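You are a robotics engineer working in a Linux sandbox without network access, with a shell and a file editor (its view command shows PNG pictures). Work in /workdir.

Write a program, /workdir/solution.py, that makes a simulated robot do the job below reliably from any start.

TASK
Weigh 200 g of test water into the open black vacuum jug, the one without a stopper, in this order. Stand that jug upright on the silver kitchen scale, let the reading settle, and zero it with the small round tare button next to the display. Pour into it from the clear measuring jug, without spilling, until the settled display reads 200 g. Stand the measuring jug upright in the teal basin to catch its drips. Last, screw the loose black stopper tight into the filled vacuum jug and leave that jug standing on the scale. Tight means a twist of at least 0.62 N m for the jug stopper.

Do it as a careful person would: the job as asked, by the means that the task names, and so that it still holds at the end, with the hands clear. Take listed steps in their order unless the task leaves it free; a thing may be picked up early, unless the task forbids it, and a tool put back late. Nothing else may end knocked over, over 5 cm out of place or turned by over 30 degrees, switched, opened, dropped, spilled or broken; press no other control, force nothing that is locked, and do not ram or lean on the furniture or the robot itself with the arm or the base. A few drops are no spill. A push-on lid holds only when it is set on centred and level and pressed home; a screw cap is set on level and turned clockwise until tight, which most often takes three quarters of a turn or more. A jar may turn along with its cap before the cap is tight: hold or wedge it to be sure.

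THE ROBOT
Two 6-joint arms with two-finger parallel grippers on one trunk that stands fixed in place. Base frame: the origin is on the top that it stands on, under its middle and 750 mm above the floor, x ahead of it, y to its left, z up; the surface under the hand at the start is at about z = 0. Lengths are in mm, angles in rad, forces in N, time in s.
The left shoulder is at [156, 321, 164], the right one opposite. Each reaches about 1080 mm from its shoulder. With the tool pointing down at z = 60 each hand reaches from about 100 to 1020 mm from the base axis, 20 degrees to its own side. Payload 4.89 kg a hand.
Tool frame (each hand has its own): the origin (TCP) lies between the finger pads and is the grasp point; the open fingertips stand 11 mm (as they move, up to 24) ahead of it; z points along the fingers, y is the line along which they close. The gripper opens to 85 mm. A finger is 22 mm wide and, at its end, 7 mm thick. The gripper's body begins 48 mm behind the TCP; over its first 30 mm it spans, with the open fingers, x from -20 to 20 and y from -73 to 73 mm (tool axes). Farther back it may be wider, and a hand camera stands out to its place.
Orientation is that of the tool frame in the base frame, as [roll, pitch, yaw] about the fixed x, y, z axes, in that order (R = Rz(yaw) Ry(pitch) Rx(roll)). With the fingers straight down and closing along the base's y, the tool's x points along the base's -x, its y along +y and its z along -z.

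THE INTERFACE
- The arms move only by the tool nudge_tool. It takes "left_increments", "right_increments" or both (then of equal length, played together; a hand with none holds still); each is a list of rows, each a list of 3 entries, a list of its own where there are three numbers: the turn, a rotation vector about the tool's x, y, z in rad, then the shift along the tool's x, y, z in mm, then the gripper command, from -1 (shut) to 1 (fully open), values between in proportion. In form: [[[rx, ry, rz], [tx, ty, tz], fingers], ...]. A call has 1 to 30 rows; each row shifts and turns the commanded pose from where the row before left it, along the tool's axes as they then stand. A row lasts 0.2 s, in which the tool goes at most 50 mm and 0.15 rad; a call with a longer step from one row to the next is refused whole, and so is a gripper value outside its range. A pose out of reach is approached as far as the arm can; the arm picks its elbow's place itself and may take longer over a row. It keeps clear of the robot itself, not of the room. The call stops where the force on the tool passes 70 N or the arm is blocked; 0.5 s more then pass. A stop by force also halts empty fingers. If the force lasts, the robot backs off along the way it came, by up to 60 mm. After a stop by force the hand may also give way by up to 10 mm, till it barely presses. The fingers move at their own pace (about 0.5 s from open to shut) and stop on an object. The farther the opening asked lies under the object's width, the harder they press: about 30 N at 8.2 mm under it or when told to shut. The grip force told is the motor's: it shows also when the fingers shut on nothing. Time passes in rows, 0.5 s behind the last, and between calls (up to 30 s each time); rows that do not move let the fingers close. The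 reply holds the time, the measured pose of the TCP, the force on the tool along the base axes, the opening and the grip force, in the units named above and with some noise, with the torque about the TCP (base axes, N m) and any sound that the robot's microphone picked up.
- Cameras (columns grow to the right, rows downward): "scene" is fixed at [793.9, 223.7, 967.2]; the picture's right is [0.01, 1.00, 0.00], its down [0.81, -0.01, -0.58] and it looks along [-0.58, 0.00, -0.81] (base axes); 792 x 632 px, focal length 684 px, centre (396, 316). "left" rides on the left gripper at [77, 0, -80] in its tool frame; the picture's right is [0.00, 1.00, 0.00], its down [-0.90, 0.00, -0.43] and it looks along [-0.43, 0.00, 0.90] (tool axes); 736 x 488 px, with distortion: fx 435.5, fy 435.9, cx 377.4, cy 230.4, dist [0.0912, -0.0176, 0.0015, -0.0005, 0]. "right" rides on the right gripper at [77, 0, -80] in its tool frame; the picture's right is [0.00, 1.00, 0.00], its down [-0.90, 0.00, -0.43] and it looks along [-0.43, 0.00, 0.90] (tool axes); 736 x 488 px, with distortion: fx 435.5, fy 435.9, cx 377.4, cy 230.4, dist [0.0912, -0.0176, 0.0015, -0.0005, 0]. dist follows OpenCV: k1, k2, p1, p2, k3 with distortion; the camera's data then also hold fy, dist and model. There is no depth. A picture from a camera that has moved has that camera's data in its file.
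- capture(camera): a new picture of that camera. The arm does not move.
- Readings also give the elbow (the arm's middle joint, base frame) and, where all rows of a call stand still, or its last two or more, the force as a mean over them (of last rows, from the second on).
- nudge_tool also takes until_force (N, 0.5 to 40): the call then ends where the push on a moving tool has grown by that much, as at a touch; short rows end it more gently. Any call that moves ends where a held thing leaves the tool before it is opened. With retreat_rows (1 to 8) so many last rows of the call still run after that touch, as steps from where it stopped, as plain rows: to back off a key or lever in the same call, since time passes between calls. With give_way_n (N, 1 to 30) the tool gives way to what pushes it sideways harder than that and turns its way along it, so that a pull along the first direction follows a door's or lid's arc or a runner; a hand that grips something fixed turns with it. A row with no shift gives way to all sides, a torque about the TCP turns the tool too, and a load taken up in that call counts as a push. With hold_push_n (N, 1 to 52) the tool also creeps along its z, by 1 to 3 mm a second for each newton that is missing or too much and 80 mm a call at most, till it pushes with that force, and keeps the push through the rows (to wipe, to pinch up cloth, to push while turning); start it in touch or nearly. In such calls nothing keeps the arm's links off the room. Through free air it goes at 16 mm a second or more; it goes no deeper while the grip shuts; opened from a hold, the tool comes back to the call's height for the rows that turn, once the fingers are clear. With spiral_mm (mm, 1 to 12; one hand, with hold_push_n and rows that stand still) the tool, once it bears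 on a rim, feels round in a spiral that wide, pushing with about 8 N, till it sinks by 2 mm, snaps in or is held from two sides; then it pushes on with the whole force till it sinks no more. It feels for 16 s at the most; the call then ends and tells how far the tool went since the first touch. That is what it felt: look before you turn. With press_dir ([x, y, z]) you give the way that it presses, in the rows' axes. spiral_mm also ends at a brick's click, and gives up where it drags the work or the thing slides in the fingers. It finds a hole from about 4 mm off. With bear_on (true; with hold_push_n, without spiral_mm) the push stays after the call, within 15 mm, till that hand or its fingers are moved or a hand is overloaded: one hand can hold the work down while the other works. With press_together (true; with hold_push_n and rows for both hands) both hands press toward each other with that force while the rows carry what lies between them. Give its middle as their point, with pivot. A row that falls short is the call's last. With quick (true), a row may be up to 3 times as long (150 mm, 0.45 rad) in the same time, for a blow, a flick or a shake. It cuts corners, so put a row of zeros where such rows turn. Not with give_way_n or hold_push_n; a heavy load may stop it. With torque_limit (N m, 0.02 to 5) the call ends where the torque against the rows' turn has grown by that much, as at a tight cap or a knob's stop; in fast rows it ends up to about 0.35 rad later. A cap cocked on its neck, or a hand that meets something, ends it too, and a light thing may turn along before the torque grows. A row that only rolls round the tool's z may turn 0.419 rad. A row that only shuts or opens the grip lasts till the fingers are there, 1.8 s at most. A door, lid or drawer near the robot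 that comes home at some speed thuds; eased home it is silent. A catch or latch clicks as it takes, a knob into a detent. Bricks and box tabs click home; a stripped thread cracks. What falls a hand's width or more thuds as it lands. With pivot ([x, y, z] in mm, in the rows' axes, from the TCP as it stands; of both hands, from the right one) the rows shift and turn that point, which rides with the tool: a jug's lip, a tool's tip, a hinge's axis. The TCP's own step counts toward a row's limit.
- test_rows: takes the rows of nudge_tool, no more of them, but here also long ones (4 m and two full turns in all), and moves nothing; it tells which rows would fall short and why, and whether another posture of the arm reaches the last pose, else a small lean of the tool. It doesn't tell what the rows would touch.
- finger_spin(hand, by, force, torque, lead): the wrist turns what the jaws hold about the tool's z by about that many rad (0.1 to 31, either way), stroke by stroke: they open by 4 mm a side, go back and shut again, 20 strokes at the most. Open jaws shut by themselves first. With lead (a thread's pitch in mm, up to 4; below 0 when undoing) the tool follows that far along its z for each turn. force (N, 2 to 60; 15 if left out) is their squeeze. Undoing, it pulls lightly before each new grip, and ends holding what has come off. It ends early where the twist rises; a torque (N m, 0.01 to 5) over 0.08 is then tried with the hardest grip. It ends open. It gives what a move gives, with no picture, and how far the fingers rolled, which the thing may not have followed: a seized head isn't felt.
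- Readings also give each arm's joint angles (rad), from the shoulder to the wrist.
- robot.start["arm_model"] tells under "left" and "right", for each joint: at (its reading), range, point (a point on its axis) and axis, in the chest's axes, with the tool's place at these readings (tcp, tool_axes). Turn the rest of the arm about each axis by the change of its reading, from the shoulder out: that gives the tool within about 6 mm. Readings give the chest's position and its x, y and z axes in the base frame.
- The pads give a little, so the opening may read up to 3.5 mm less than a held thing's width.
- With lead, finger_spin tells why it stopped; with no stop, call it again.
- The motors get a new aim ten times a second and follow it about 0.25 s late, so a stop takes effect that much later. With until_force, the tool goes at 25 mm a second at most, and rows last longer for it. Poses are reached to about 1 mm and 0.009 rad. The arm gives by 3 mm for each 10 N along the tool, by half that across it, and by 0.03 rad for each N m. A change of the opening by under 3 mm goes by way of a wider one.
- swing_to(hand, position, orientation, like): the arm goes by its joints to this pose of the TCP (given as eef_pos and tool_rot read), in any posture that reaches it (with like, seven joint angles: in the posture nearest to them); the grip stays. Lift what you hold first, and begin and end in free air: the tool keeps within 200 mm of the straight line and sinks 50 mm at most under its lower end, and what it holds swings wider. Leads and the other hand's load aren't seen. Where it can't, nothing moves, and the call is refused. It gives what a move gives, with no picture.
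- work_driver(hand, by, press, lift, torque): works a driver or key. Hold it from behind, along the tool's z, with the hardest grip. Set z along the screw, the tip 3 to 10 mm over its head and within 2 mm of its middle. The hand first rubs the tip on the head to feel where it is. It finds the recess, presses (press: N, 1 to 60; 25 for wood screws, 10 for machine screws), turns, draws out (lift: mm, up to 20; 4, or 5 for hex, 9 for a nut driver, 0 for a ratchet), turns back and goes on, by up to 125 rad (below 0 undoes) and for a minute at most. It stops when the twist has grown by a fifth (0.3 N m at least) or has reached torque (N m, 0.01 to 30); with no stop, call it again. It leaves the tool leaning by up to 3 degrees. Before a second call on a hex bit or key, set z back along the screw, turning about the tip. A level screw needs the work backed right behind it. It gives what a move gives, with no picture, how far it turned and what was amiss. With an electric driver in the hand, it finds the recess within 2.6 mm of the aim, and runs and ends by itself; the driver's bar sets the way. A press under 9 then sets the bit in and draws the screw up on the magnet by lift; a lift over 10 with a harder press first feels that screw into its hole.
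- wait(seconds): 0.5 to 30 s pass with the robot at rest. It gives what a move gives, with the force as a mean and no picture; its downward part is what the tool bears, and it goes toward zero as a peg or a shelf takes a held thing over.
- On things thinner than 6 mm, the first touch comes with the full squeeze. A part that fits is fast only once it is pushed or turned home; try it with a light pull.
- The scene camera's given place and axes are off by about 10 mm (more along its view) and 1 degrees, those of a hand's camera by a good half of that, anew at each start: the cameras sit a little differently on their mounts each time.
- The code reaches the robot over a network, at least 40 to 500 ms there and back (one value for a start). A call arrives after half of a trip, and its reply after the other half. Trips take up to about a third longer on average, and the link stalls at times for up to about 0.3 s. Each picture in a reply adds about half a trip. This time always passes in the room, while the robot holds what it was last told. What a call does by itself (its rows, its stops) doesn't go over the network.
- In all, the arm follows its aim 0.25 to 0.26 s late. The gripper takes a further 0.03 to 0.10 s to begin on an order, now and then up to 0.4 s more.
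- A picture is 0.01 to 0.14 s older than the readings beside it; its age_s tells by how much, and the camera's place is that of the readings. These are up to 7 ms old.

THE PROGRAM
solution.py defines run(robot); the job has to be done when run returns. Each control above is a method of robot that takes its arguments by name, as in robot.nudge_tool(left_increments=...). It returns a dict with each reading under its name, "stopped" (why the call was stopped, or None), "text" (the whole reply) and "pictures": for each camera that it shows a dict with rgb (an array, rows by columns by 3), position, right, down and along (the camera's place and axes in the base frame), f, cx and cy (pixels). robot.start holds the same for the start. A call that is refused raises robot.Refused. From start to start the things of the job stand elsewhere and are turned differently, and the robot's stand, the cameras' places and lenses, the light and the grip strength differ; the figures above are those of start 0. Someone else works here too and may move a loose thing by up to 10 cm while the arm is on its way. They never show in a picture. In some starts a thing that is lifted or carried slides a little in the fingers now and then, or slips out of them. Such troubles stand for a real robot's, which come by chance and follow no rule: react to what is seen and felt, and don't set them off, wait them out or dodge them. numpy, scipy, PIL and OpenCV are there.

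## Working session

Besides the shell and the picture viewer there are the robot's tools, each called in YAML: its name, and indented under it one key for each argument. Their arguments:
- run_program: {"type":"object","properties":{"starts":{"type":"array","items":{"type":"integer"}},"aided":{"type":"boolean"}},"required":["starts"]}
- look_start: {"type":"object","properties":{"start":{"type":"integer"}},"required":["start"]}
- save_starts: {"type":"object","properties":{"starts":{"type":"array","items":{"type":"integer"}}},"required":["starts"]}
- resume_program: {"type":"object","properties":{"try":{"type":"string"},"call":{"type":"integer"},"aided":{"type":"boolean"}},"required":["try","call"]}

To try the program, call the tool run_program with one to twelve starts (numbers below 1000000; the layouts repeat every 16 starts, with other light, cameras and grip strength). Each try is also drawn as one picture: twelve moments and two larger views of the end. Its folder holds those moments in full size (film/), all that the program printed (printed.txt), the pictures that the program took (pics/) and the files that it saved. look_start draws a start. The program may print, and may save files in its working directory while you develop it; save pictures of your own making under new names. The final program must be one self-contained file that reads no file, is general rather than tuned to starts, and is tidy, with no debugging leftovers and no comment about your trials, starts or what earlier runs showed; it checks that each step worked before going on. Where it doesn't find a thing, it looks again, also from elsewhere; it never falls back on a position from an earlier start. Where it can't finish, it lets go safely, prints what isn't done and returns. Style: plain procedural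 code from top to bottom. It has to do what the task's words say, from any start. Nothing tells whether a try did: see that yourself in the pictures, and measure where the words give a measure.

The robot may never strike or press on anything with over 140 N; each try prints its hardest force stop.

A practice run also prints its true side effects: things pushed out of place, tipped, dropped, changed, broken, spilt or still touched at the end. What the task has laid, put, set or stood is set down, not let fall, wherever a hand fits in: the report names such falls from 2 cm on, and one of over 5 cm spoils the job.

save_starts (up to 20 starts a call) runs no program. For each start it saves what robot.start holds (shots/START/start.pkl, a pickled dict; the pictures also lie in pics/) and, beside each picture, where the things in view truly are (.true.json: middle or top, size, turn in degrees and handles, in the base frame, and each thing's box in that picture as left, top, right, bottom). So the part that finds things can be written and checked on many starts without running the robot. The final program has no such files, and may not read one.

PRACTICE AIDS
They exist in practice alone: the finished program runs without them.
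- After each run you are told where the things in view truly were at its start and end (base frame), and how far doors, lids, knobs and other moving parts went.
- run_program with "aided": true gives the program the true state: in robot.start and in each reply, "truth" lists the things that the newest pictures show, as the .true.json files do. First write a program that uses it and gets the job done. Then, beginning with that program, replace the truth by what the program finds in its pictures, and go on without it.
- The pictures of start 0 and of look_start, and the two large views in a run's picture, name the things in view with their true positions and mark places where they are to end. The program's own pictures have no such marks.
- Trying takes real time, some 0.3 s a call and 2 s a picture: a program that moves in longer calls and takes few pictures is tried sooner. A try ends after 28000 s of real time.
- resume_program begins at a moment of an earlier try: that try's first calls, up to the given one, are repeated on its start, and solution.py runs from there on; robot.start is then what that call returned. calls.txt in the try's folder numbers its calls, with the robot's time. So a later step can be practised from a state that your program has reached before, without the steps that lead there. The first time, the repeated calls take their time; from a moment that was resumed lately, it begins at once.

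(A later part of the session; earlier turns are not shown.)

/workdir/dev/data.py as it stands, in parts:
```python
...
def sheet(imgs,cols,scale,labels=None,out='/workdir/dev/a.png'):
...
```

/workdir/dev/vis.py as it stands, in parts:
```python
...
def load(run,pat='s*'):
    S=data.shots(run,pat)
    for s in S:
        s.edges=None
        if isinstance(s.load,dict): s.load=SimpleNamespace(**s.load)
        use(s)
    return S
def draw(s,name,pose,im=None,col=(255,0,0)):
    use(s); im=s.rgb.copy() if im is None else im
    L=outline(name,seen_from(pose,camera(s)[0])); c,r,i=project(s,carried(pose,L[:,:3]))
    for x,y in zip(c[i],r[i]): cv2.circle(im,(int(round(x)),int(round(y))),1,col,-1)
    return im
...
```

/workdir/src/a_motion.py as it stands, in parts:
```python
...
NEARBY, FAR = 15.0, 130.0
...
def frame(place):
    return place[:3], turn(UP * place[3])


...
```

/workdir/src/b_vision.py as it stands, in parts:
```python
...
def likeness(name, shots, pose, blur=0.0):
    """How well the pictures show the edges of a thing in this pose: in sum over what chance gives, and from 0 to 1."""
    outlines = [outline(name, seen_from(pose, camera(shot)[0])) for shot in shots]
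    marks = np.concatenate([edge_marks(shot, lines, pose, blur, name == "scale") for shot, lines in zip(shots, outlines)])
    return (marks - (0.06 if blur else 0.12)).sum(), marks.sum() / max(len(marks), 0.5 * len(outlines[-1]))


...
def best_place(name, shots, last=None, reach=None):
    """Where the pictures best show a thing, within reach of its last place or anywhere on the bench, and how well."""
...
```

run_program:
  starts: [35,46,32,44]
  aided: true

```text
start 35: the program ran to its end; ended at 759 s after 426 calls; force stops 0; side effects: none; picture: runs/018_start35/film.png
truly, at the start (base frame, mm): vacuum jug middle [235.0, 332.0, 100.0], turned -75.0 degrees; kitchen scale pan top [192.0, 50.0, 18.0], turned -90.0 degrees; kitchen scale tare button middle [107.0, -2.0, 19.0], slid to -0.0 (shut 0.0, open 2.0); measuring jug middle [354.0, -215.0, 73.0], turned -90.0 degrees; basin top [401.0, 48.0, 4.0], turned 86.0 degrees; tester head middle [537.0, 580.0, 394.0], slid to 0.0 (shut 0.0, open 107.0); plastic basin middle [401.0, 48.0, 28.0], turned 86.0 degrees; batch card middle [534.0, -20.0, 0.0], turned -87.0 degrees
truly, at the end (base frame, mm): vacuum jug middle [214.0, 56.0, 118.0], turned 178.0 degrees; kitchen scale tare button middle [107.0, -2.0, 19.0], slid to -0.0 (shut 0.0, open 2.0); measuring jug middle [403.0, 44.0, 77.0], turned -90.0 degrees; basin top [401.0, 48.0, 4.0], turned 86.0 degrees; jug stopper middle [195.0, 57.0, 219.0], turned -23.0 degrees; kitchen scale middle [174.0, 50.0, 9.0], turned -90.0 degrees; red main switch middle [579.0, -402.0, 81.0], turned to 90.0 degrees (shut 0.0, open 90.0); rubber stamp middle [534.0, -290.0, 39.0], turned -90.0 degrees
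truly, parts that move: kitchen scale tare button slides from 0 (shut) to 2 (open) mm: -0 at the start, -0 to 1.5 on the way, -0 at the end; tester head slides from 0 (shut) to 107 (open) mm: 0 at the start, 0 to 0 on the way, 0 at the end; red main switch turns from 0 (shut) to 90 (open) degrees: 90 at the start, 90 to 90 on the way, 90 at the end; pressure screw turns from 0 (shut) to 180 (open) degrees: 0 at the start, 0 to 0 on the way, 0 at the end; green start button slides from 0 (shut) to 4 (open) mm: -0 at the start, -0 to -0 on the way, -0 at the end; red stop button slides from 0 (shut) to 4 (open) mm: -0 at the start, -0 to -0 on the way, -0 at the end

start 46: the program ran to its end; ended at 1088 s after 538 calls; force stops 0; side effects: none; picture: runs/018_start46/film.png
truly, at the start (base frame, mm): vacuum jug middle [375.0, 176.0, 100.0], turned 152.0 degrees; kitchen scale pan top [230.0, -50.0, 18.0], turned -90.0 degrees; kitchen scale tare button middle [145.0, -102.0, 19.0], slid to -0.0 (shut 0.0, open 2.0); measuring jug middle [392.0, -315.0, 73.0], turned -90.0 degrees; basin top [432.0, -70.0, 4.0], turned -90.0 degrees; tester head middle [537.0, 480.0, 394.0], slid to 0.0 (shut 0.0, open 107.0); limit switch plunger middle [600.0, 425.0, 265.0], slid to -0.0 (shut 0.0, open 8.0); red main switch middle [579.0, -502.0, 81.0], turned to 90.0 degrees (shut 0.0, open 90.0); rubber stamp middle [572.0, -390.0, 39.0], turned -90.0 degrees; ink pad middle [572.0, -280.0, 8.0], turned -90.0 degrees
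truly, at the end (base frame, mm): vacuum jug middle [249.0, -43.0, 118.0], turned 176.0 degrees; kitchen scale tare button middle [145.0, -102.0, 19.0], slid to -0.0 (shut 0.0, open 2.0); measuring jug middle [434.0, -74.0, 77.0], turned -90.0 degrees; basin top [432.0, -70.0, 4.0], turned -90.0 degrees; jug stopper middle [230.0, -41.0, 219.0], turned -25.0 degrees; kitchen scale middle [212.0, -50.0, 9.0], turned -90.0 degrees
truly, parts that move: kitchen scale tare button slides from 0 (shut) to 2 (open) mm: -0 at the start, -0 to 1.7 on the way, -0 at the end; tester head slides from 0 (shut) to 107 (open) mm: 0 at the start, 0 to 0 on the way, 0 at the end; limit switch plunger slides from 0 (shut) to 8 (open) mm: -0 at the start, -0 to -0 on the way, -0 at the end; red main switch turns from 0 (shut) to 90 (open) degrees: 90 at the start, 90 to 90 on the way, 90 at the end; pressure screw turns from 0 (shut) to 180 (open) degrees: -0 at the start, -0 to -0 on the way, -0 at the end; green start button slides from 0 (shut) to 4 (open) mm: -0 at the start, -0 to -0 on the way, -0 at the end; red stop button slides from 0 (shut) to 4 (open) mm: -0 at the start, -0 to -0 on the way, -0 at the end

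start 32: the program ran to its end; ended at 705 s after 395 calls; force stops 0; side effects: none; picture: runs/018_start32/film.png
truly, at the start (base frame, mm): vacuum jug middle [346.0, 396.0, 100.0], turned -179.0 degrees; kitchen scale pan top [258.0, 177.0, 18.0], turned -90.0 degrees; kitchen scale tare button middle [173.0, 125.0, 19.0], slid to -0.0 (shut 0.0, open 2.0); measuring jug middle [420.0, -88.0, 73.0], turned -90.0 degrees; basin top [460.0, 157.0, 4.0], turned -90.0 degrees; tester head middle [537.0, 580.0, 394.0], slid to 0.0 (shut 0.0, open 107.0); limit switch plunger middle [600.0, 525.0, 265.0], slid to -0.0 (shut 0.0, open 8.0)
truly, at the end (base frame, mm): vacuum jug middle [281.0, 182.0, 118.0], turned -177.0 degrees; kitchen scale tare button middle [173.0, 125.0, 19.0], slid to -0.0 (shut 0.0, open 2.0); measuring jug middle [462.0, 154.0, 77.0], turned -88.0 degrees; basin top [460.0, 157.0, 4.0], turned -90.0 degrees; jug stopper middle [263.0, 182.0, 219.0], turned -21.0 degrees; kitchen scale middle [240.0, 177.0, 9.0], turned -90.0 degrees; red main switch middle [579.0, -402.0, 81.0], turned to 90.0 degrees (shut 0.0, open 90.0)
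truly, parts that move: kitchen scale tare button slides from 0 (shut) to 2 (open) mm: -0 at the start, -0 to 1.5 on the way, -0 at the end; tester head slides from 0 (shut) to 107 (open) mm: 0 at the start, 0 to 0 on the way, 0 at the end; limit switch plunger slides from 0 (shut) to 8 (open) mm: -0 at the start, -0 to -0 on the way, -0 at the end; red main switch turns from 0 (shut) to 90 (open) degrees: 90 at the start, 90 to 90 on the way, 90 at the end; pressure screw turns from 0 (shut) to 180 (open) degrees: -0 at the start, -0 to -0 on the way, -0 at the end; yellow test button slides from 0 (shut) to 4 (open) mm: -0 at the start, -0 to -0 on the way, -0 at the end

start 44: the program ran to its end; ended at 1182 s after 627 calls; force stops 0; side effects: none; picture: runs/018_start44/film.png
truly, at the start (base frame, mm): vacuum jug middle [324.0, 527.0, 100.0], turned -28.0 degrees; kitchen scale pan top [184.0, 200.0, 18.0], turned -90.0 degrees; kitchen scale tare button middle [99.0, 148.0, 19.0], slid to -0.0 (shut 0.0, open 2.0); measuring jug middle [346.0, -65.0, 73.0], turned -90.0 degrees; basin top [386.0, 180.0, 4.0], turned -90.0 degrees; tester head middle [537.0, 730.0, 394.0], slid to 0.0 (shut 0.0, open 107.0)
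truly, at the end (base frame, mm): vacuum jug middle [207.0, 202.0, 118.0], turned -179.0 degrees; measuring jug middle [393.0, 174.0, 76.0], turned -89.0 degrees; spray bottle trigger middle [383.0, -475.0, 225.0], turned to -0.0 degrees (shut 0.0, open 20.0); red main switch middle [579.0, -252.0, 81.0], turned to 90.0 degrees (shut 0.0, open 90.0); green start button middle [579.0, -308.0, 75.0], slid to -0.0 (shut 0.0, open 4.0); red stop button middle [579.0, -352.0, 75.0], slid to -0.0 (shut 0.0, open 4.0); belt speed dial middle [579.0, -408.0, 81.0], turned to 0.0 degrees (shut 0.0, open 90.0)
truly, parts that move: kitchen scale tare button slides from 0 (shut) to 2 (open) mm: -0 at the start, -0 to 1.5 on the way, -0 at the end; tester head slides from 0 (shut) to 107 (open) mm: 0 at the start, 0 to 0 on the way, 0 at the end; spray bottle trigger turns from 0 (shut) to 20 (open) degrees: -0 at the start, -0 to -0 on the way, -0 at the end; red main switch turns from 0 (shut) to 90 (open) degrees: 90 at the start, 90 to 90 on the way, 90 at the end; green start button slides from 0 (shut) to 4 (open) mm: -0 at the start, -0 to -0 on the way, -0 at the end; red stop button slides from 0 (shut) to 4 (open) mm: -0 at the start, -0 to -0 on the way, -0 at the end; belt speed dial turns from 0 (shut) to 90 (open) degrees: 0 at the start, 0 to 0 on the way, 0 at the end; pressure screw turns from 0 (shut) to 180 (open) degrees: -0 at the start, -0 to -0 on the way, -0 at the end
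```

```bash
cd /workdir; cat > dev/brief.sh <<'E'
#!/bin/bash
# short digest of runs: setbacks, lows, slides, dosing tail
for r in "$@"; do echo "=== $r"; grep -hE "^Trying|^Not done|^The |LOW|STOP|out of reach|Traceback|Error|thud|crack|could not" runs/$r/log.txt | cut -c1-210
awk '/ grams / && $6>40 {printf "g%s@%s/%s ", $4,$6,$8} / load / {c=$0; sub(/.*change /,"",c); sub(/ .*/,"",c); if (c+0>4.5) printf "[%s %s] ",$4,c} END{print ""}' runs/$r/log.txt | python3 -c "
import sys,itertools
w=sys.stdin.read().split(); print(' '.join(k for k,_ in itertools.groupby(w))[-${N:-900}:])"; done
E
chmod +x dev/brief.sh; N=1500 dev/brief.sh 018_start35 018_start46 018_start32 018_start44
```

```text
=== 018_start35
123 265s place measure locate<confirm<turn_measure 1 15.0 [ 356.  -198.8    0.   -91.1] q 0.26 err [ 2.   1.2  0.  -1.1] LOW
414 733s    STOP follow<twist_on<screw_stroke stopped in row 7 (left hand): the torque grew by the amount asked; the commanded pose is now the measured one
415 736s    STOP follow<twist_on<screw_stroke stopped in row 4 (left hand): the torque grew by the amount asked; the commanded pose is now the measured one
The job is done.
[measure 5.6] [measure 15.5] g0@47.00/47.00 g0@49.50/49.50 g0@52.00/52.00 g3@54.50/54.50 g15@54.50/54.50 g40@57.00/57.00 g55@57.00/57.00 g66@57.00/57.00 g93@59.50/59.50 g110@59.50/59.50 g120@59.50/59.50 g127@59.50/59.50 g145@61.59/61.59 g157@61.59/61.59 g166@61.59/61.59 g170@61.59/61.59 g174@61.59/61.59 g176@61.59/61.59 g175@62.27/62.27 g181@62.27/62.27 g184@62.27/62.27 g187@62.27/62.27 g188@62.27/62.27 g188@62.61/62.61 g190@62.61/62.61 g191@62.61/62.61 g192@62.61/62.61 g193@62.61/62.61 g193@57.41/62.41 g194@57.41/62.61 g194@57.41/62.81 g197@57.41/63.01 g197@57.41/63.21 g200@57.41/63.41
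=== 018_start46
120 288s place measure locate<confirm<turn_measure 1 15.0 [ 392.9 -300.     0.   -90. ] q 0.28 err [ 0.9 -0.   0.  -0. ] LOW
Trying to pour 200 g of water: the measuring jug has been moved.
526 1059s    STOP follow<twist_on<screw_stroke stopped in row 7 (left hand): the torque grew by the amount asked; the commanded pose is now the measured one
527 1062s    STOP follow<twist_on<screw_stroke stopped in row 4 (left hand): the torque grew by the amount asked; the commanded pose is now the measured one
The job is done.
[measure 4.7] g0@47.00/47.00 g0@49.50/49.50 g0@52.00/52.00 g5@54.50/54.50 g14@54.50/54.50 g38@57.00/57.00 g55@57.00/57.00 g65@57.00/57.00 g89@59.50/59.50 g102@59.50/59.50 g109@59.50/59.50 g134@62.00/62.00 g153@62.00/62.00 g162@62.00/62.00 g168@62.00/62.00 g173@62.00/62.00 g176@62.00/62.00 g177@62.00/62.00 g175@62.66/62.66 g176@62.66/62.66 g177@63.34/63.34 g183@63.34/63.34 g187@63.34/63.34 g188@63.34/63.34 g190@63.69/63.69 g191@63.69/63.69 g191@63.94/63.94 g195@63.94/63.94 g197@58.74/63.74 g197@58.74/63.94 g197@58.74/64.14 g197@58.74/64.34 g197@58.74/64.54 g197@58.74/64.74 g197@58.74/64.94 g198@58.74/65.14 [measure 5.6-] g198@58.74/65.14 [measure 5.3-] g198@58.74/65.34 [measure 5.2-] g198@58.74/65.54 [measure 6.4] g199@58.74/64.24 g199@58.74/64.44 g200@58.74/64.64 [measure 6.2]
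=== 018_start32
383 678s    STOP follow<twist_on<screw_stroke stopped in row 7 (left hand): the torque grew by the amount asked; the commanded pose is now the measured one
384 680s    STOP follow<twist_on<screw_stroke stopped in row 4 (left hand): the torque grew by the amount asked; the commanded pose is now the measured one
The job is done.
[measure 5.2] g0@47.00/47.00 g0@49.50/49.50 g0@52.00/52.00 g5@54.50/54.50 g15@54.50/54.50 g38@57.00/57.00 g52@57.00/57.00 g87@59.50/59.50 g104@59.50/59.50 g115@59.50/59.50 g121@59.50/59.50 g143@61.76/61.76 g157@61.76/61.76 g167@61.76/61.76 g172@61.76/61.76 g174@61.76/61.76 g178@62.50/62.50 g184@62.50/62.50 g188@62.50/62.50 g191@62.50/62.50 g192@62.50/62.50 g193@62.50/62.50 g189@62.50/62.50 g190@62.81/62.81 g190@63.10/63.10 g192@63.10/63.10 g193@63.10/63.10 g194@63.10/63.10 g196@63.10/63.10 g197@63.10/63.10 g197@57.90/62.90 g198@57.90/62.90 g198@57.90/63.10 g200@57.90/63.30
=== 018_start44
157 299s place jug locate<confirm<pour 1 15.0 [190.6 204.   18.    4.2] q 0.26 err [-10.4  -1.    3.    1.2] LOW
The display reads 201 g.
239 398s     ['right hand out of reach, approached as far as the arm can: row 16 (row 16: the arm would meet the other arm; short by 6.0 mm and 0.052 rad)'] follow<go<travel
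240 403s     ['right hand out of reach, approached as far as the arm can: row 1 (row 1: the arm would meet the other arm; short by 7.0 mm and 0.017 rad)'] follow<go<travel
253 430s place jug locate<find<insert_stopper 4 None [ 169.8 -109.8    0.   106.3] q 0.21 err [ -41.2 -314.1  -18.   104.3] LOW
Trying to set the stopper into the vacuum jug: the vacuum jug is not to be seen.
Trying to set the stopper into the vacuum jug: the stopper has slid in the fingers.
The left hand could not withdraw: there is no room for the hand.
412 728s place jug locate<look_again 8 30.0 [186.8 198.9   0.   -1.6] q 0.24 err [ -1.2  -2.8 -18.   -2.6] LOW
Trying to set the stopper into the vacuum jug: the stopper has slid in the fingers.
The left hand could not withdraw: there is no room for the hand.
490 897s place jug locate<look_again 8 30.0 [188.7 201.8   0.   -3.3] q 0.25 err [  0.7   0.1 -18.   -4.3] LOW
Trying to set the stopper into the vacuum jug: the stopper has slid in the fingers.
The left hand could not withdraw: there is no room for the hand.
574 1072s place jug locate<look_again 8 30.0 [183.6 197.5   0.   -1.1] q 0.24 err [ -4.4  -4.2 -18.   -2.1] LOW
Trying to set the stopper into the vacuum jug: the stopper has slid in the fingers.
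The left hand could not withdraw: there is no room for the hand.
Not done: set the stopper into the vacuum jug; screw the stopper tight.
[measure 4.8] [measure 11.3] g0@47.00/47.00 g120@49.50/49.50 g111@49.50/49.50 g542@52.00/52.00 g0@46.80/51.80 g613@54.50/54.50 g195@49.30/54.30 g192@49.30/54.30 g188@49.30/54.30 g196@54.64/54.64 g201@54.64/54.64 g203@49.44/54.44 g199@49.44/54.44 g205@49.44/54.44 g201@49.44/54.44 [stopper 8.4] [stopper 10.6] [stopper 12.4] [stopper 9.2] [stopper 6.1] [stopper 13.2]
```

```bash
cd /workdir; sed -n '9,150p' runs/018_start44/log.txt | grep -v "place.*look_again" | cut -c1-215
```

```text
38 110s place scale locate<find<stand_jug_on_scale 2 130.0 [ 98.  147.1   0.   -0.1] q 0.77 err [-1.  -0.9  0.  -0.1] 
44 120s place jug locate<find<stand_jug_on_scale 2 130.0 [339.7 518.2   0.  150.6] q 0.41 err [-1.1  0.1  0.  -1.4] 
45 129s    room plan_jug_move<stand_jug_on_scale 73 13
48 142s place jug locate<confirm<stand_jug_on_scale 1 15.0 [338.5 516.    0.  151.2] q 0.41 err [-2.3 -2.1  0.  -0.8] 
59 154s shut left grip<stand_jug_on_scale 77.9 [0.4 2.6 2.2]
61 158s weight left 4.58
65 170s place scale locate<confirm<stand_jug_on_scale 1 15.0 [ 99.1 147.7   0.   -0.4] q 0.52 err [ 0.1 -0.3  0.  -0.4] 
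72 176s touch left set_down<stand_jug_on_scale [187.8 201.9 231.1] short by [-0.28 -0.08  2.6 ] [-0.5  0.5 -2.3]
76 180s place jug locate<confirm<stand_jug_on_scale 1 15.0 [191.1 207.8  18.    2.1] q 0.34 err [-9.9  2.8  3.  -0.9] 
80 191s place scale locate<face_display<zero_scale 1 130.0 [ 97.8 147.2   0.   -0.2] q 0.71 err [-1.2 -0.8  0.  -0.2] 
81 191s grams 281 tilt 0.00 brink 47.00 real 0.00 ocr [0.95 0.96 0.16]
83 193s grams 281 tilt 0.00 brink 47.00 real 0.00 ocr [0.95 0.96 0.16]
85 195s grams 281 tilt 0.00 brink 47.00 real 0.00 ocr [0.95 0.96 0.16]
86 197s shut left zero_scale 0.3 [ 1.2 -0.2  0.6]
91 204s place scale locate<confirm<zero_scale 1 15.0 [ 98.9 147.6   0.   -0.1] q 0.59 err [-0.1 -0.4  0.  -0.1] 
102 216s     ['heard: click'] follow<feel<zero_scale
102 218s touch left zero_scale [ 99.4 146.8  44.5] short by [-1.45 -2.14  8.83] [-0.6  0.4  2.1]
107 226s place scale locate<face_display<zero_scale 1 130.0 [ 98.1 147.4   0.   -0.2] q 0.74 err [-0.9 -0.6  0.  -0.2] 
108 226s grams 0 tilt 0.00 brink 47.00 real 0.00 ocr [0.97 0.94 0.15]
110 228s grams 0 tilt 0.00 brink 47.00 real 0.00 ocr [0.97 0.94 0.17]
112 230s grams 0 tilt 0.00 brink 47.00 real 0.00 ocr [0.97 0.94 0.16]
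120 245s place measure locate<find<find_measure 2 130.0 [345.4 -49.7   0.  -89.9] q 0.53 err [-0.6  0.3  0.   0.1] 
123 252s place scale locate<face_display<pour 1 130.0 [ 97.8 147.3   0.   -0.3] q 0.74 err [-1.2 -0.7  0.  -0.3] 
124 252s grams 0 tilt 0.00 brink 47.00 real 0.00 ocr [0.97 0.95 0.16]
126 254s grams 0 tilt 0.00 brink 47.00 real 0.00 ocr [0.97 0.95 0.16]
128 255s grams 0 tilt 0.00 brink 47.00 real 0.00 ocr [0.97 0.95 0.16]
131 263s place measure locate<confirm<take_measure 1 15.0 [346.1 -50.2   0.  -90. ] q 0.44 err [ 0.1 -0.2  0.   0. ] 
142 275s place measure locate<confirm<take_measure 1 15.0 [346.6 -49.9   0.  -89.6] q 0.43 err [0.6 0.1 0.  0.4] 
145 280s shut right grip<take_measure<pour 21.6 [ 0.7 -5.3  3.6]
147 284s weight right 5.42
149 285s load measure take_measure<pour change 4.8 q 0.63 [-0.7  0.5  3.3] 1.1 w 21.2 err [-0.2  1.  -0.9] tilt 1.2 true 0
153 294s load measure pour change 11.3 q 0.62 [-0.8 -0.5  2.5] -3.2 w 21.2 err [ 0.2  0.8 -1.3] tilt 23.1 true 25
155 297s place scale locate<confirm<pour 1 15.0 [ 97.9 147.3   0.   -0.1] q 0.74 err [-1.1 -0.7  0.  -0.1] 
157 299s place jug locate<confirm<pour 1 15.0 [190.6 204.   18.    4.2] q 0.26 err [-10.4  -1.    3.    1.2] LOW
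163 307s grams 0 tilt 47.00 brink 47.00 real 46.92 ocr [0.97 0.96 0.17]
165 309s grams 0 tilt 47.00 brink 47.00 real 46.92 ocr [0.97 0.96 0.17]
167 310s grams 0 tilt 47.00 brink 47.00 real 46.92 ocr [0.97 0.96 0.17]
168 310s load measure re_aim<stream<dose change 0.2- q 0.61 [ 0.1  0.  -0. ] -0.1 w 21.2 err [-0.  -0.1 -1.7] tilt 46.9 true 48
170 314s grams 120 tilt 49.50 brink 49.50 real 49.38 ocr [0.95 0.96 0.18]
172 315s grams 111 tilt 49.50 brink 49.50 real 49.38 ocr [0.95 0.96 0.44]
173 315s load measure re_aim<stream<dose change 0.7- q 0.61 [-0.3  0.1  0.3] 0.3 w 21.2 err [-0.1 -0.1 -1.4] tilt 49.4 true 51
175 319s grams 542 tilt 52.00 brink 52.00 real 51.90 ocr [0.95 0.96 0.17]
177 321s grams 0 tilt 46.80 brink 51.80 real 47.20 ocr [0.97 0.96 0.17]
179 323s grams 0 tilt 46.80 brink 51.80 real 47.20 ocr [0.97 0.96 0.17]
181 324s grams 0 tilt 46.80 brink 51.80 real 47.20 ocr [0.97 0.96 0.17]
182 324s load measure re_aim<stream<dose change 0.4- q 0.61 [-0.   0.1  0.1] 0.1 w 21.2 err [ 0.2  0.3 -1.4] tilt 47.2 true 49
184 331s grams 613 tilt 54.50 brink 54.50 real 54.19 ocr [0.94 0.95 0.12]
186 333s grams 195 tilt 49.30 brink 54.30 real 49.61 ocr [0.94 0.96 0.15]
188 334s grams 192 tilt 49.30 brink 54.30 real 49.49 ocr [0.94 0.96 0.15]
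190 336s grams 188 tilt 49.30 brink 54.30 real 49.49 ocr [0.95 0.96 0.15]
192 338s grams 188 tilt 49.30 brink 54.30 real 49.49 ocr [0.96 0.95 0.15]
194 339s grams 188 tilt 49.30 brink 54.30 real 49.49 ocr [0.95 0.96 0.15]
195 339s load measure re_aim<stream<dose change 0.8- q 0.62 [-0.3  0.1  0.3] 0.3 w 21.2 err [ 0.2 -0.1 -1.6] tilt 49.5 true 51
197 345s grams 196 tilt 54.64 brink 54.64 real 54.59 ocr [0.94 0.96 0.13]
199 346s grams 201 tilt 54.64 brink 54.64 real 54.59 ocr [0.95 0.96 0.18]
201 348s grams 203 tilt 49.44 brink 54.44 real 49.78 ocr [0.95 0.96 0.18]
203 350s grams 199 tilt 49.44 brink 54.44 real 49.78 ocr [0.94 0.96 0.15]
205 351s grams 199 tilt 49.44 brink 54.44 real 49.78 ocr [0.94 0.96 0.15]
207 353s grams 199 tilt 49.44 brink 54.44 real 49.78 ocr [0.94 0.96 0.15]
208 353s load measure re_aim<dose<pour change 0.4- q 0.62 [-0.   0.1 -0. ] 0.1 w 21.2 err [ 0.4 -0.8 -1.1] tilt 49.8 true 51
210 358s grams 205 tilt 49.44 brink 54.44 real 49.67 ocr [0.95 0.96 0.16]
212 360s grams 201 tilt 49.44 brink 54.44 real 49.67 ocr [0.95 0.96 0.17]
214 361s grams 201 tilt 49.44 brink 54.44 real 49.67 ocr [0.96 0.96 0.18]
216 363s grams 201 tilt 49.44 brink 54.44 real 49.67 ocr [0.95 0.96 0.18]
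219 368s grams 201 tilt 20.00 brink 54.44 real 20.39 ocr [0.95 0.96 0.17]
221 370s grams 201 tilt 20.00 brink 54.44 real 20.39 ocr [0.96 0.95 0.18]
223 371s grams 201 tilt 20.00 brink 54.44 real 20.39 ocr [0.96 0.96 0.18]
The display reads 201 g.
226 378s place basin locate<stand_measure_in_basin 1 130.0 [389.6 178.7   0.    0. ] q 0.76 err [-0.4 -0.3  0.   0. ] 
227 378s load measure stand_measure_in_basin change 3.9 q 0.57 [-0.2 -1.3  2.1] -0.7 w 21.2 err [-1.   1.2 -3.7] tilt 0.7 true 2
232 389s touch right set_down<stand_measure_in_basin [392.6 110.2 129.4] short by [ 1.74 -0.3  14.  ] [-0.2 -0.2 -2.9]
236 393s place measure locate<confirm<stand_measure_in_basin 1 15.0 [393.1 188.8   4.  -90.3] q 0.34 err [ 0.3 -0.2  0.  -1.3] 
238 398s    room travel<try_travel<find 14 -6
238 398s    room travel<try_travel<find 14 -15
238 398s    room travel<try_travel<find 14 13
239 398s     ['right hand out of reach, approached as far as the arm can: row 16 (row 16: the arm would meet the other arm; short by 6.0 mm and 0.052 rad)'] follow<go<travel
240 403s     ['right hand out of reach, approached as far as the arm can: row 1 (row 1: the arm would meet the other arm; short by 7.0 mm and 0.017 rad)'] follow<go<travel
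240 404s    room travel<try_travel<find 12 -1
253 430s place jug locate<find<insert_stopper 4 None [ 169.8 -109.8    0.   106.3] q 0.21 err [ -41.2 -314.1  -18.   104.3] LOW
Trying to set the stopper into the vacuum jug: the vacuum jug is not to be seen.
294 525s place scale locate<find<stand_jug_on_scale 2 130.0 [ 97.9 146.9   0.   -0.1] q 0.74 err [-1.1 -1.1  0.  -0.1] 
300 534s place jug locate<find<stand_jug_on_scale 2 130.0 [211.2 204.2  18.    3. ] q 0.41 err [ 0.1 -0.2  0.   1. ] 
300 534s place jug locate<find<stand_jug_on_scale 2 30.0 [220.3 208.8   0.    3.6] q 0.30 err [  9.3   4.4 -18.    1.6] 
300 534s place jug locate<find<stand_jug_on_scale 2 30.0 [215.  206.9   9.    3.3] q 0.32 err [ 4.   2.5 -9.   1.3] 
304 550s place jug locate<confirm<stand_jug_on_scale 1 15.0 [211.2 204.   18.    1.3] q 0.36 err [ 0.2 -0.3  0.  -0.7] 
314 563s shut left grip<stand_jug_on_scale 77.9 [0.9 2.9 2.6]
316 566s weight left 4.8
319 568s place scale locate<confirm<stand_jug_on_scale 1 15.0 [ 98.8 148.2   0.   -0.6] q 0.62 err [-0.2  0.2  0.  -0.6] 
327 577s touch left set_down<stand_jug_on_scale [188.  202.5 219.3] short by [ 0.08  0.7  18.8 ] [-0.9 -0.3 -2.8]
331 581s place jug locate<confirm<stand_jug_on_scale 1 15.0 [188.1 201.3  18.    0.2] q 0.39 err [ 0.1 -0.4  0.  -0.8] 
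339 596s place jug locate<find<insert_stopper 2 130.0 [187.4 202.5  18.    1.4] q 0.39 err [-0.6  0.8  0.   0.4] 
339 596s place jug locate<find<insert_stopper 2 30.0 [184.6 210.6   0.    0.2] q 0.31 err [ -3.4   8.9 -18.   -0.8] 
339 596s place jug locate<find<insert_stopper 2 30.0 [186.  206.8   9.    1. ] q 0.35 err [-2.   5.2 -9.  -0. ] 
339 596s    room travel<try_travel<find 14 13
342 606s    room travel<try_travel<find 14 14
345 612s place stopper locate<find<take_stopper 2 130.0 [176.4  39.8   0.    0. ] q 0.63 err [ 0.4 -0.2  0.   0. ] 
349 618s place stopper locate<confirm<take_stopper 1 15.0 [176.5  40.    0.    0. ] q 0.69 err [0.5 0.  0.  0. ] 
360 630s shut right grip<take_stopper<insert_stopper 70.7 [-0.3  0.4  0.7]
363 633s load stopper take_stopper<insert_stopper change 1.7- q 0.71 [ 1.3  0.5 -0.2] -1.8 w 70.7 err [-0.   0.3  0.4] tilt 0.2 true 0
367 641s place jug locate<confirm<insert_stopper 1 15.0 [188.3 201.9  18.    2.3] q 0.36 err [0.3 0.2 0.  1.3] 
368 641s load stopper insert_stopper change 8.4 q 0.51 [-0.7  1.9  5. ] -5.0 w 70.5 err [-1.9  2.1 -2.9] tilt 4.8 true 0
Trying to set the stopper into the vacuum jug: the stopper has slid in the fingers.
370 644s    room travel<clear_hands 6 -18
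The left hand could not withdraw: there is no room for the hand.
375 656s load stopper clear_hands change 10.6 q 0.50 [-0.8 -1.4  9. ] -2.5 w 70.5 err [ 1.7  2.  -9.3] tilt 2.7 true 4
380 663s touch right set_down<clear_hands [176.   39.1  39.6] short by [-0.86 -0.48 11.61] [-0.4  0.5  0.7]
420 759s place jug locate<find<insert_stopper 2 130.0 [187.7 202.2  18.    1.9] q 0.39 err [-0.3  0.6  0.   0.9] 
420 759s place jug locate<find<insert_stopper 2 30.0 [184.3 210.8   0.   -0.1] q 0.31 err [ -3.7   9.2 -18.   -1.1] 
420 759s place jug locate<find<insert_stopper 2 30.0 [185.9 206.6   9.    1.3] q 0.35 err [-2.1  4.9 -9.   0.3] 
420 759s    room travel<try_travel<find 14 8
426 774s place stopper locate<find<take_stopper 2 130.0 [172.9  36.8   0.    0. ] q 0.61 err [ 0.9 -0.2  0.   0. ] 
430 780s place stopper locate<confirm<take_stopper 1 15.0 [173.2  37.9   0.    0. ] q 0.72 err [1.2 0.9 0.  0. ] 
436 788s shut right grip<take_stopper<insert_stopper 70.5 [ 0.  -0.6  3. ]
439 791s load stopper take_stopper<insert_stopper change 2.6- q 0.75 [0.9 0.4 0.4] -3.7 w 70.5 err [-0.6  1.  -0.2] tilt 0.1 true 0
444 804s place jug locate<confirm<insert_stopper 1 15.0 [188.  201.8  18.    2.4] q 0.37 err [-0.   0.1  0.   1.4] 
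445 804s load stopper insert_stopper change 12.4 q 0.48 [-4.2  0.6  6.9] -6.4 w 70.5 err [-0.7  4.9 -6.1] tilt 6.4 true 0
Trying to set the stopper into the vacuum jug: the stopper has slid in the fingers.
447 807s    room travel<clear_hands 8 -16
The left hand could not withdraw: there is no room for the hand.
453 825s load stopper clear_hands change 9.2 q 0.73 [ 4.9 -0.3 -6.3] 1.8 w 70.5 err [ 0.1  0.7 -0.8] tilt 2.0 true 7
458 832s touch right set_down<clear_hands [174.   39.2  34.1] short by [ 0.6   2.3  19.46] [-0.4  0.3  0.7]
```

View /workdir/runs/018_start44/film.png

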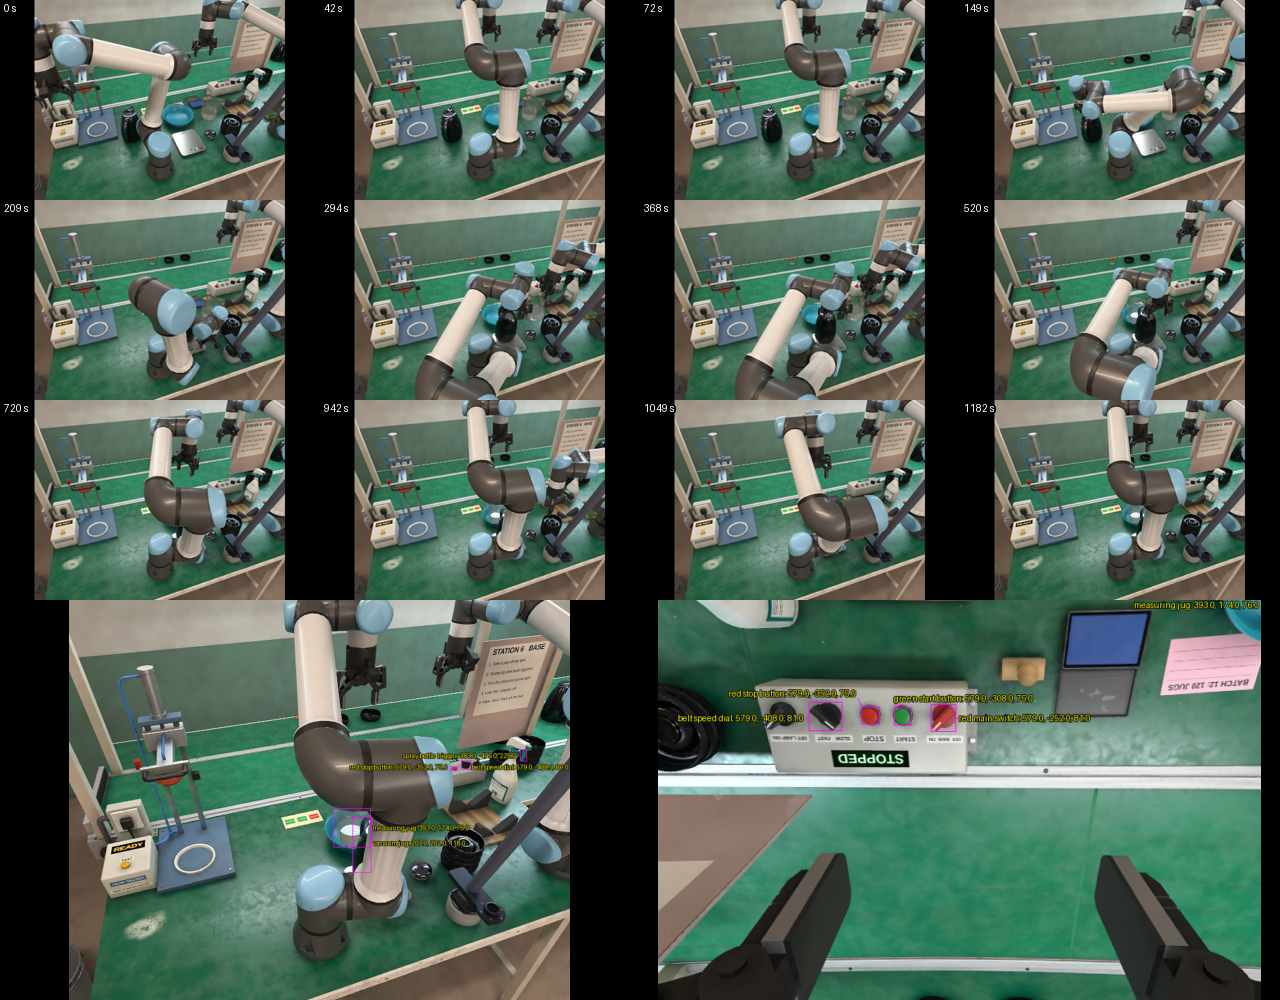

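```bash
cd /workdir; cat > /tmp/v.py <<'E'
exec(open('/workdir/dev/vis.py').read())
S=[load(*a.split('/'))[0] for a in ['018_start44/s065*','018_start44/s080*','018_start44/s368*','018_start44/s445*','018_start35/s123*','018_start46/s120*']]
print(S[0].truth['vacuum jug'],S[1].truth['vacuum jug'])
sheet([s.rgb for s in S],2,0.9,[s.file[-40:] for s in S])
E
python3 /tmp/v.py; grep -B6 -A2 "has been moved" runs/018_start46/log.txt | cut -c1-200
```

```text
{'name': 'vacuum jug', 'centre': [221.0, 204.0, 131.0], 'size': [173.0, 135.0, 200.0], 'yaw': -177.0, 'tilt': 9, 'foot_top_z': [18.0, 243.0], 'handles': [[298.0, 209.0, 165.0]]} {'name': 'vacuum jug', 'centre': [220.0, 206.0, 129.0], 'size': [173.0, 135.0, 200.0], 'yaw': -177.0, 'tilt': 9, 'foot_top_z': [15.0, 243.0], 'handles': [[297.0, 211.0, 163.0]]}
132 306s shut right grip<turn_measure<pour 21.9 [-0.1 -1.1  0.6]
139 327s place scale locate<face_display<pour 1 130.0 [ 142.9 -101.8    0.    -0.3] q 0.70 err [-2.1  0.2  0.  -0.3] 
140 327s grams 0 tilt 0.00 brink 47.00 real 0.00 ocr [0.96 0.96 0.17]
142 331s grams 0 tilt 0.00 brink 47.00 real 0.00 ocr [0.96 0.96 0.17]
144 333s grams 0 tilt 0.00 brink 47.00 real 0.00 ocr [0.96 0.96 0.17]
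147 339s place measure locate<confirm<take_measure 1 15.0 [ 392.8 -301.2    0.    -9.2] q 0.51 err [ 0.8 -0.6  0.  11.8] 
Trying to pour 200 g of water: the measuring jug has been moved.
183 424s place scale locate<look_again 8 130.0 [ 144.7 -102.6    0.     0.1] q 0.66 err [-0.3 -0.6  0.   0.1] 
183 424s place jug locate<look_again 8 130.0 [229.8 -46.4  18.    1.1] q 0.43 err [-0.2 -0.4  0.   1.1] 
```

View /workdir/dev/a.png

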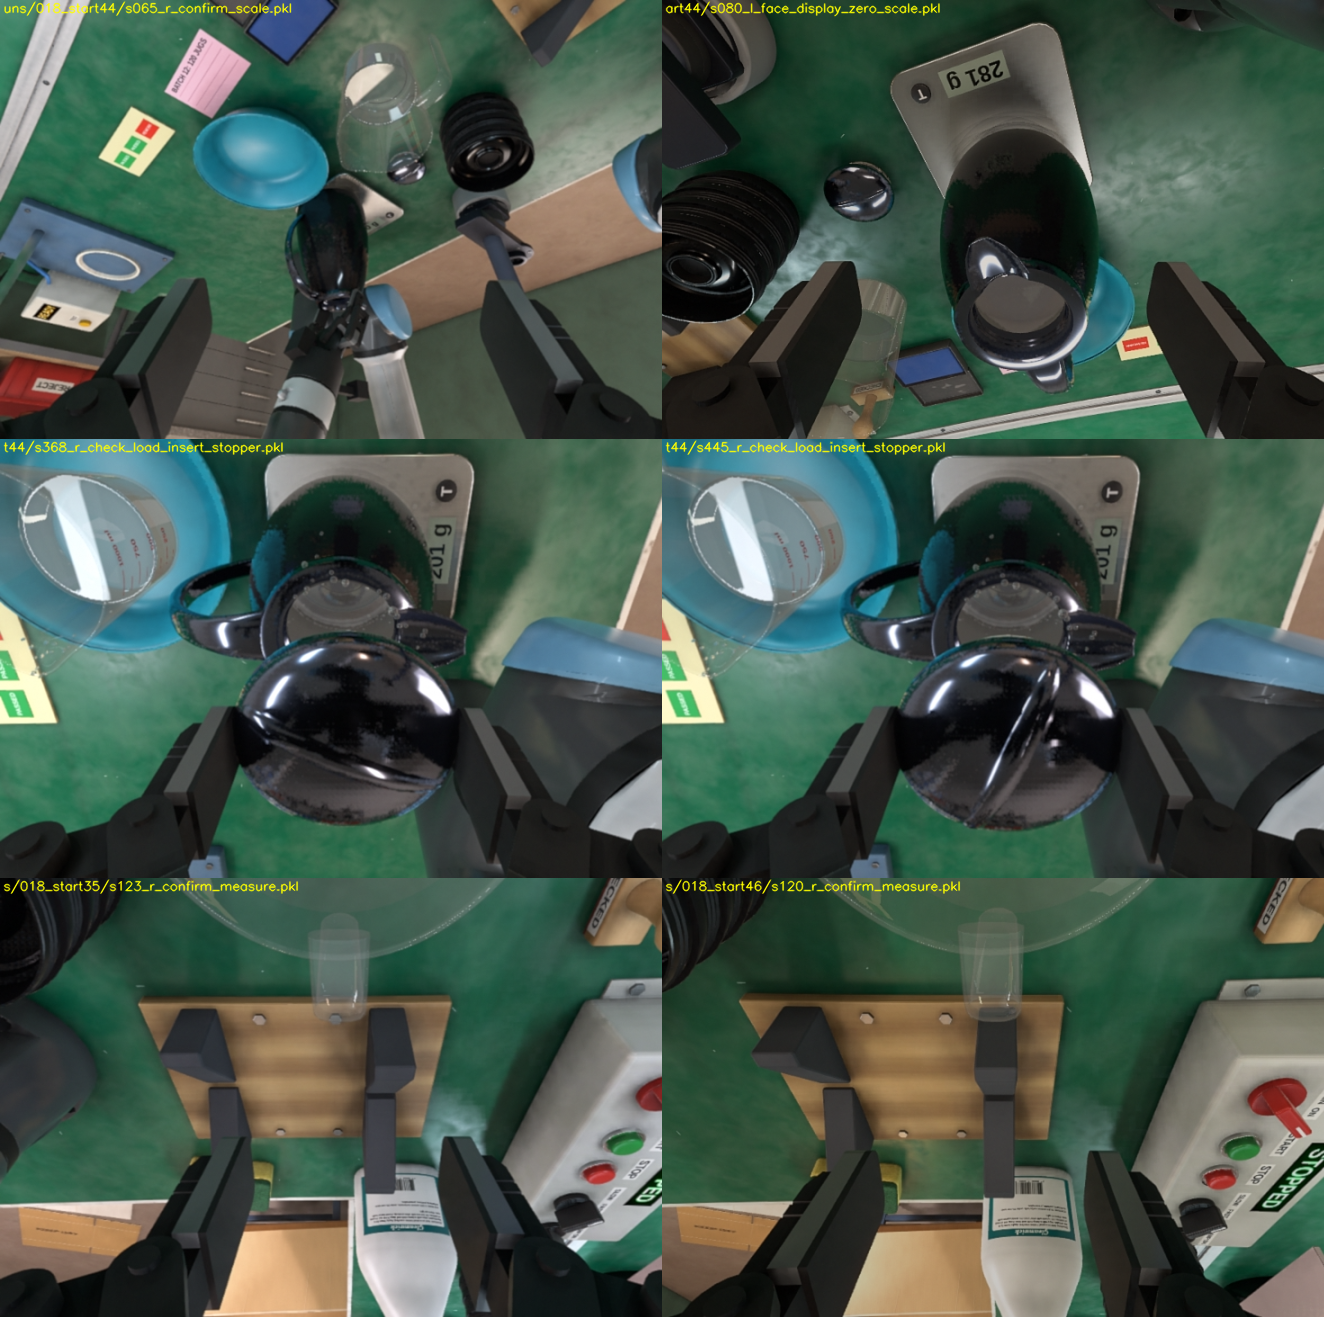

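```bash
cd /workdir; grep "place measure" runs/018_start46/log.txt runs/018_start35/log.txt | cut -c1-200; cat > /tmp/v.py <<'E'
exec(open('/workdir/dev/vis.py').read())
s=load('018_start46','s147*')[0]; print(s.truth['measuring jug'],s.seen,s.believed['measure'])
p,q=best_place('measure',[s],s.believed['measure'],NEARBY)
for a in range(-30,0,3):
    P=np.r_[p[:3],radians(a)]; print(a,np.round(likeness('measure',[s],frame(P)),2),end='; ')
sheet([s.rgb,draw(s,'measure',frame(p)),draw(s,'measure',frame(s.places['measure']))],2,0.95)
E
python3 /tmp/v.py
```

```text
runs/018_start46/log.txt:30 74s place measure locate<survey 8 None [ 392.2 -300.6    0.   -89.7] q 0.50 err [ 0.2 -0.6  0.   0.3] 
runs/018_start46/log.txt:117 278s place measure locate<find<find_measure 2 130.0 [ 391.9 -300.6    0.   -90.1] q 0.55 err [-0.1 -0.6  0.  -0.1] 
runs/018_start46/log.txt:120 288s place measure locate<confirm<turn_measure 1 15.0 [ 392.9 -300.     0.   -90. ] q 0.28 err [ 0.9 -0.   0.  -0. ] LOW
runs/018_start46/log.txt:147 339s place measure locate<confirm<take_measure 1 15.0 [ 392.8 -301.2    0.    -9.2] q 0.51 err [ 0.8 -0.6  0.  11.8] 
runs/018_start46/log.txt:183 424s place measure locate<look_again 8 130.0 [ 392.1 -301.1    0.   -20.3] q 0.48 err [ 0.2 -0.5  0.   0.7] 
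runs/018_start46/log.txt:191 454s place measure locate<find<find_measure 2 130.0 [ 392.  -301.3    0.   -20.4] q 0.51 err [-0.  -0.6  0.   0.6] 
runs/018_start46/log.txt:202 475s place measure locate<confirm<take_measure 1 15.0 [ 392.7 -301.     0.   -19.8] q 0.50 err [ 0.7 -0.4  0.   1.2] 
runs/018_start46/log.txt:209 486s place measure locate<confirm<take_measure 1 15.0 [ 392.8 -300.6    0.   -21.3] q 0.52 err [ 0.8 -0.   0.  -0.3] 
runs/018_start46/log.txt:438 868s place measure locate<confirm<stand_measure_in_basin 1 15.0 [432.7 -58.6   4.  -88.6] q 0.32 err [-1.3  0.4  0.   1.4] 
runs/018_start35/log.txt:30 71s place measure locate<survey 8 None [ 354. -200.    0.  -90.] q 0.53 err [ 0.  0.  0. -0.] 
runs/018_start35/log.txt:120 256s place measure locate<find<find_measure 2 130.0 [ 353.8 -200.3    0.   -90. ] q 0.55 err [-0.2 -0.3  0.  -0. ] 
runs/018_start35/log.txt:123 265s place measure locate<confirm<turn_measure 1 15.0 [ 356.  -198.8    0.   -91.1] q 0.26 err [ 2.   1.2  0.  -1.1] LOW
runs/018_start35/log.txt:148 308s place measure locate<confirm<take_measure 1 15.0 [ 360.3 -197.4    0.    -2.8] q 0.46 err [ 0.3  0.   0.  -0.8] 
runs/018_start35/log.txt:160 323s place measure locate<confirm<take_measure 1 15.0 [ 358.9 -197.1    0.    -2.4] q 0.41 err [-1.2  0.3  0.  -0.4] 
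runs/018_start35/log.txt:334 568s place measure locate<confirm<stand_measure_in_basin 1 15.0 [403.7  57.6   4.  -89.6] q 0.39 err [ 0.7 -1.4  0.   0.4] 
{'name': 'measuring jug', 'centre': [406.0, -306.0, 73.0], 'size': [173.0, 120.0, 145.0], 'yaw': -21.0, 'tilt': 0, 'foot_top_z': [0.0, 145.0], 'handles': [[481.0, -334.0, 80.0]]} ['vacuum jug', 'kitchen scale pan', 'kitchen scale tare button', 'measuring jug', 'basin', 'rubber stamp', 'ink pad', 'red main switch', 'batch card', 'kitchen scale', 'jug base', 'pressure screw', 'jug base', 'plastic basin', 'jug base', 'jug base'] [ 392.89 -300.03    0.     -0.35]
-30 [86.53  0.42]; -27 [86.86  0.42]; -24 [93.64  0.45]; -21 [98.91  0.47]; -18 [94.38  0.45]; -15 [86.43  0.42]; -12 [90.92  0.44]; -9 [111.43   0.51]; -6 [108.39   0.5 ]; -3 [101.87   0.48]; 
```

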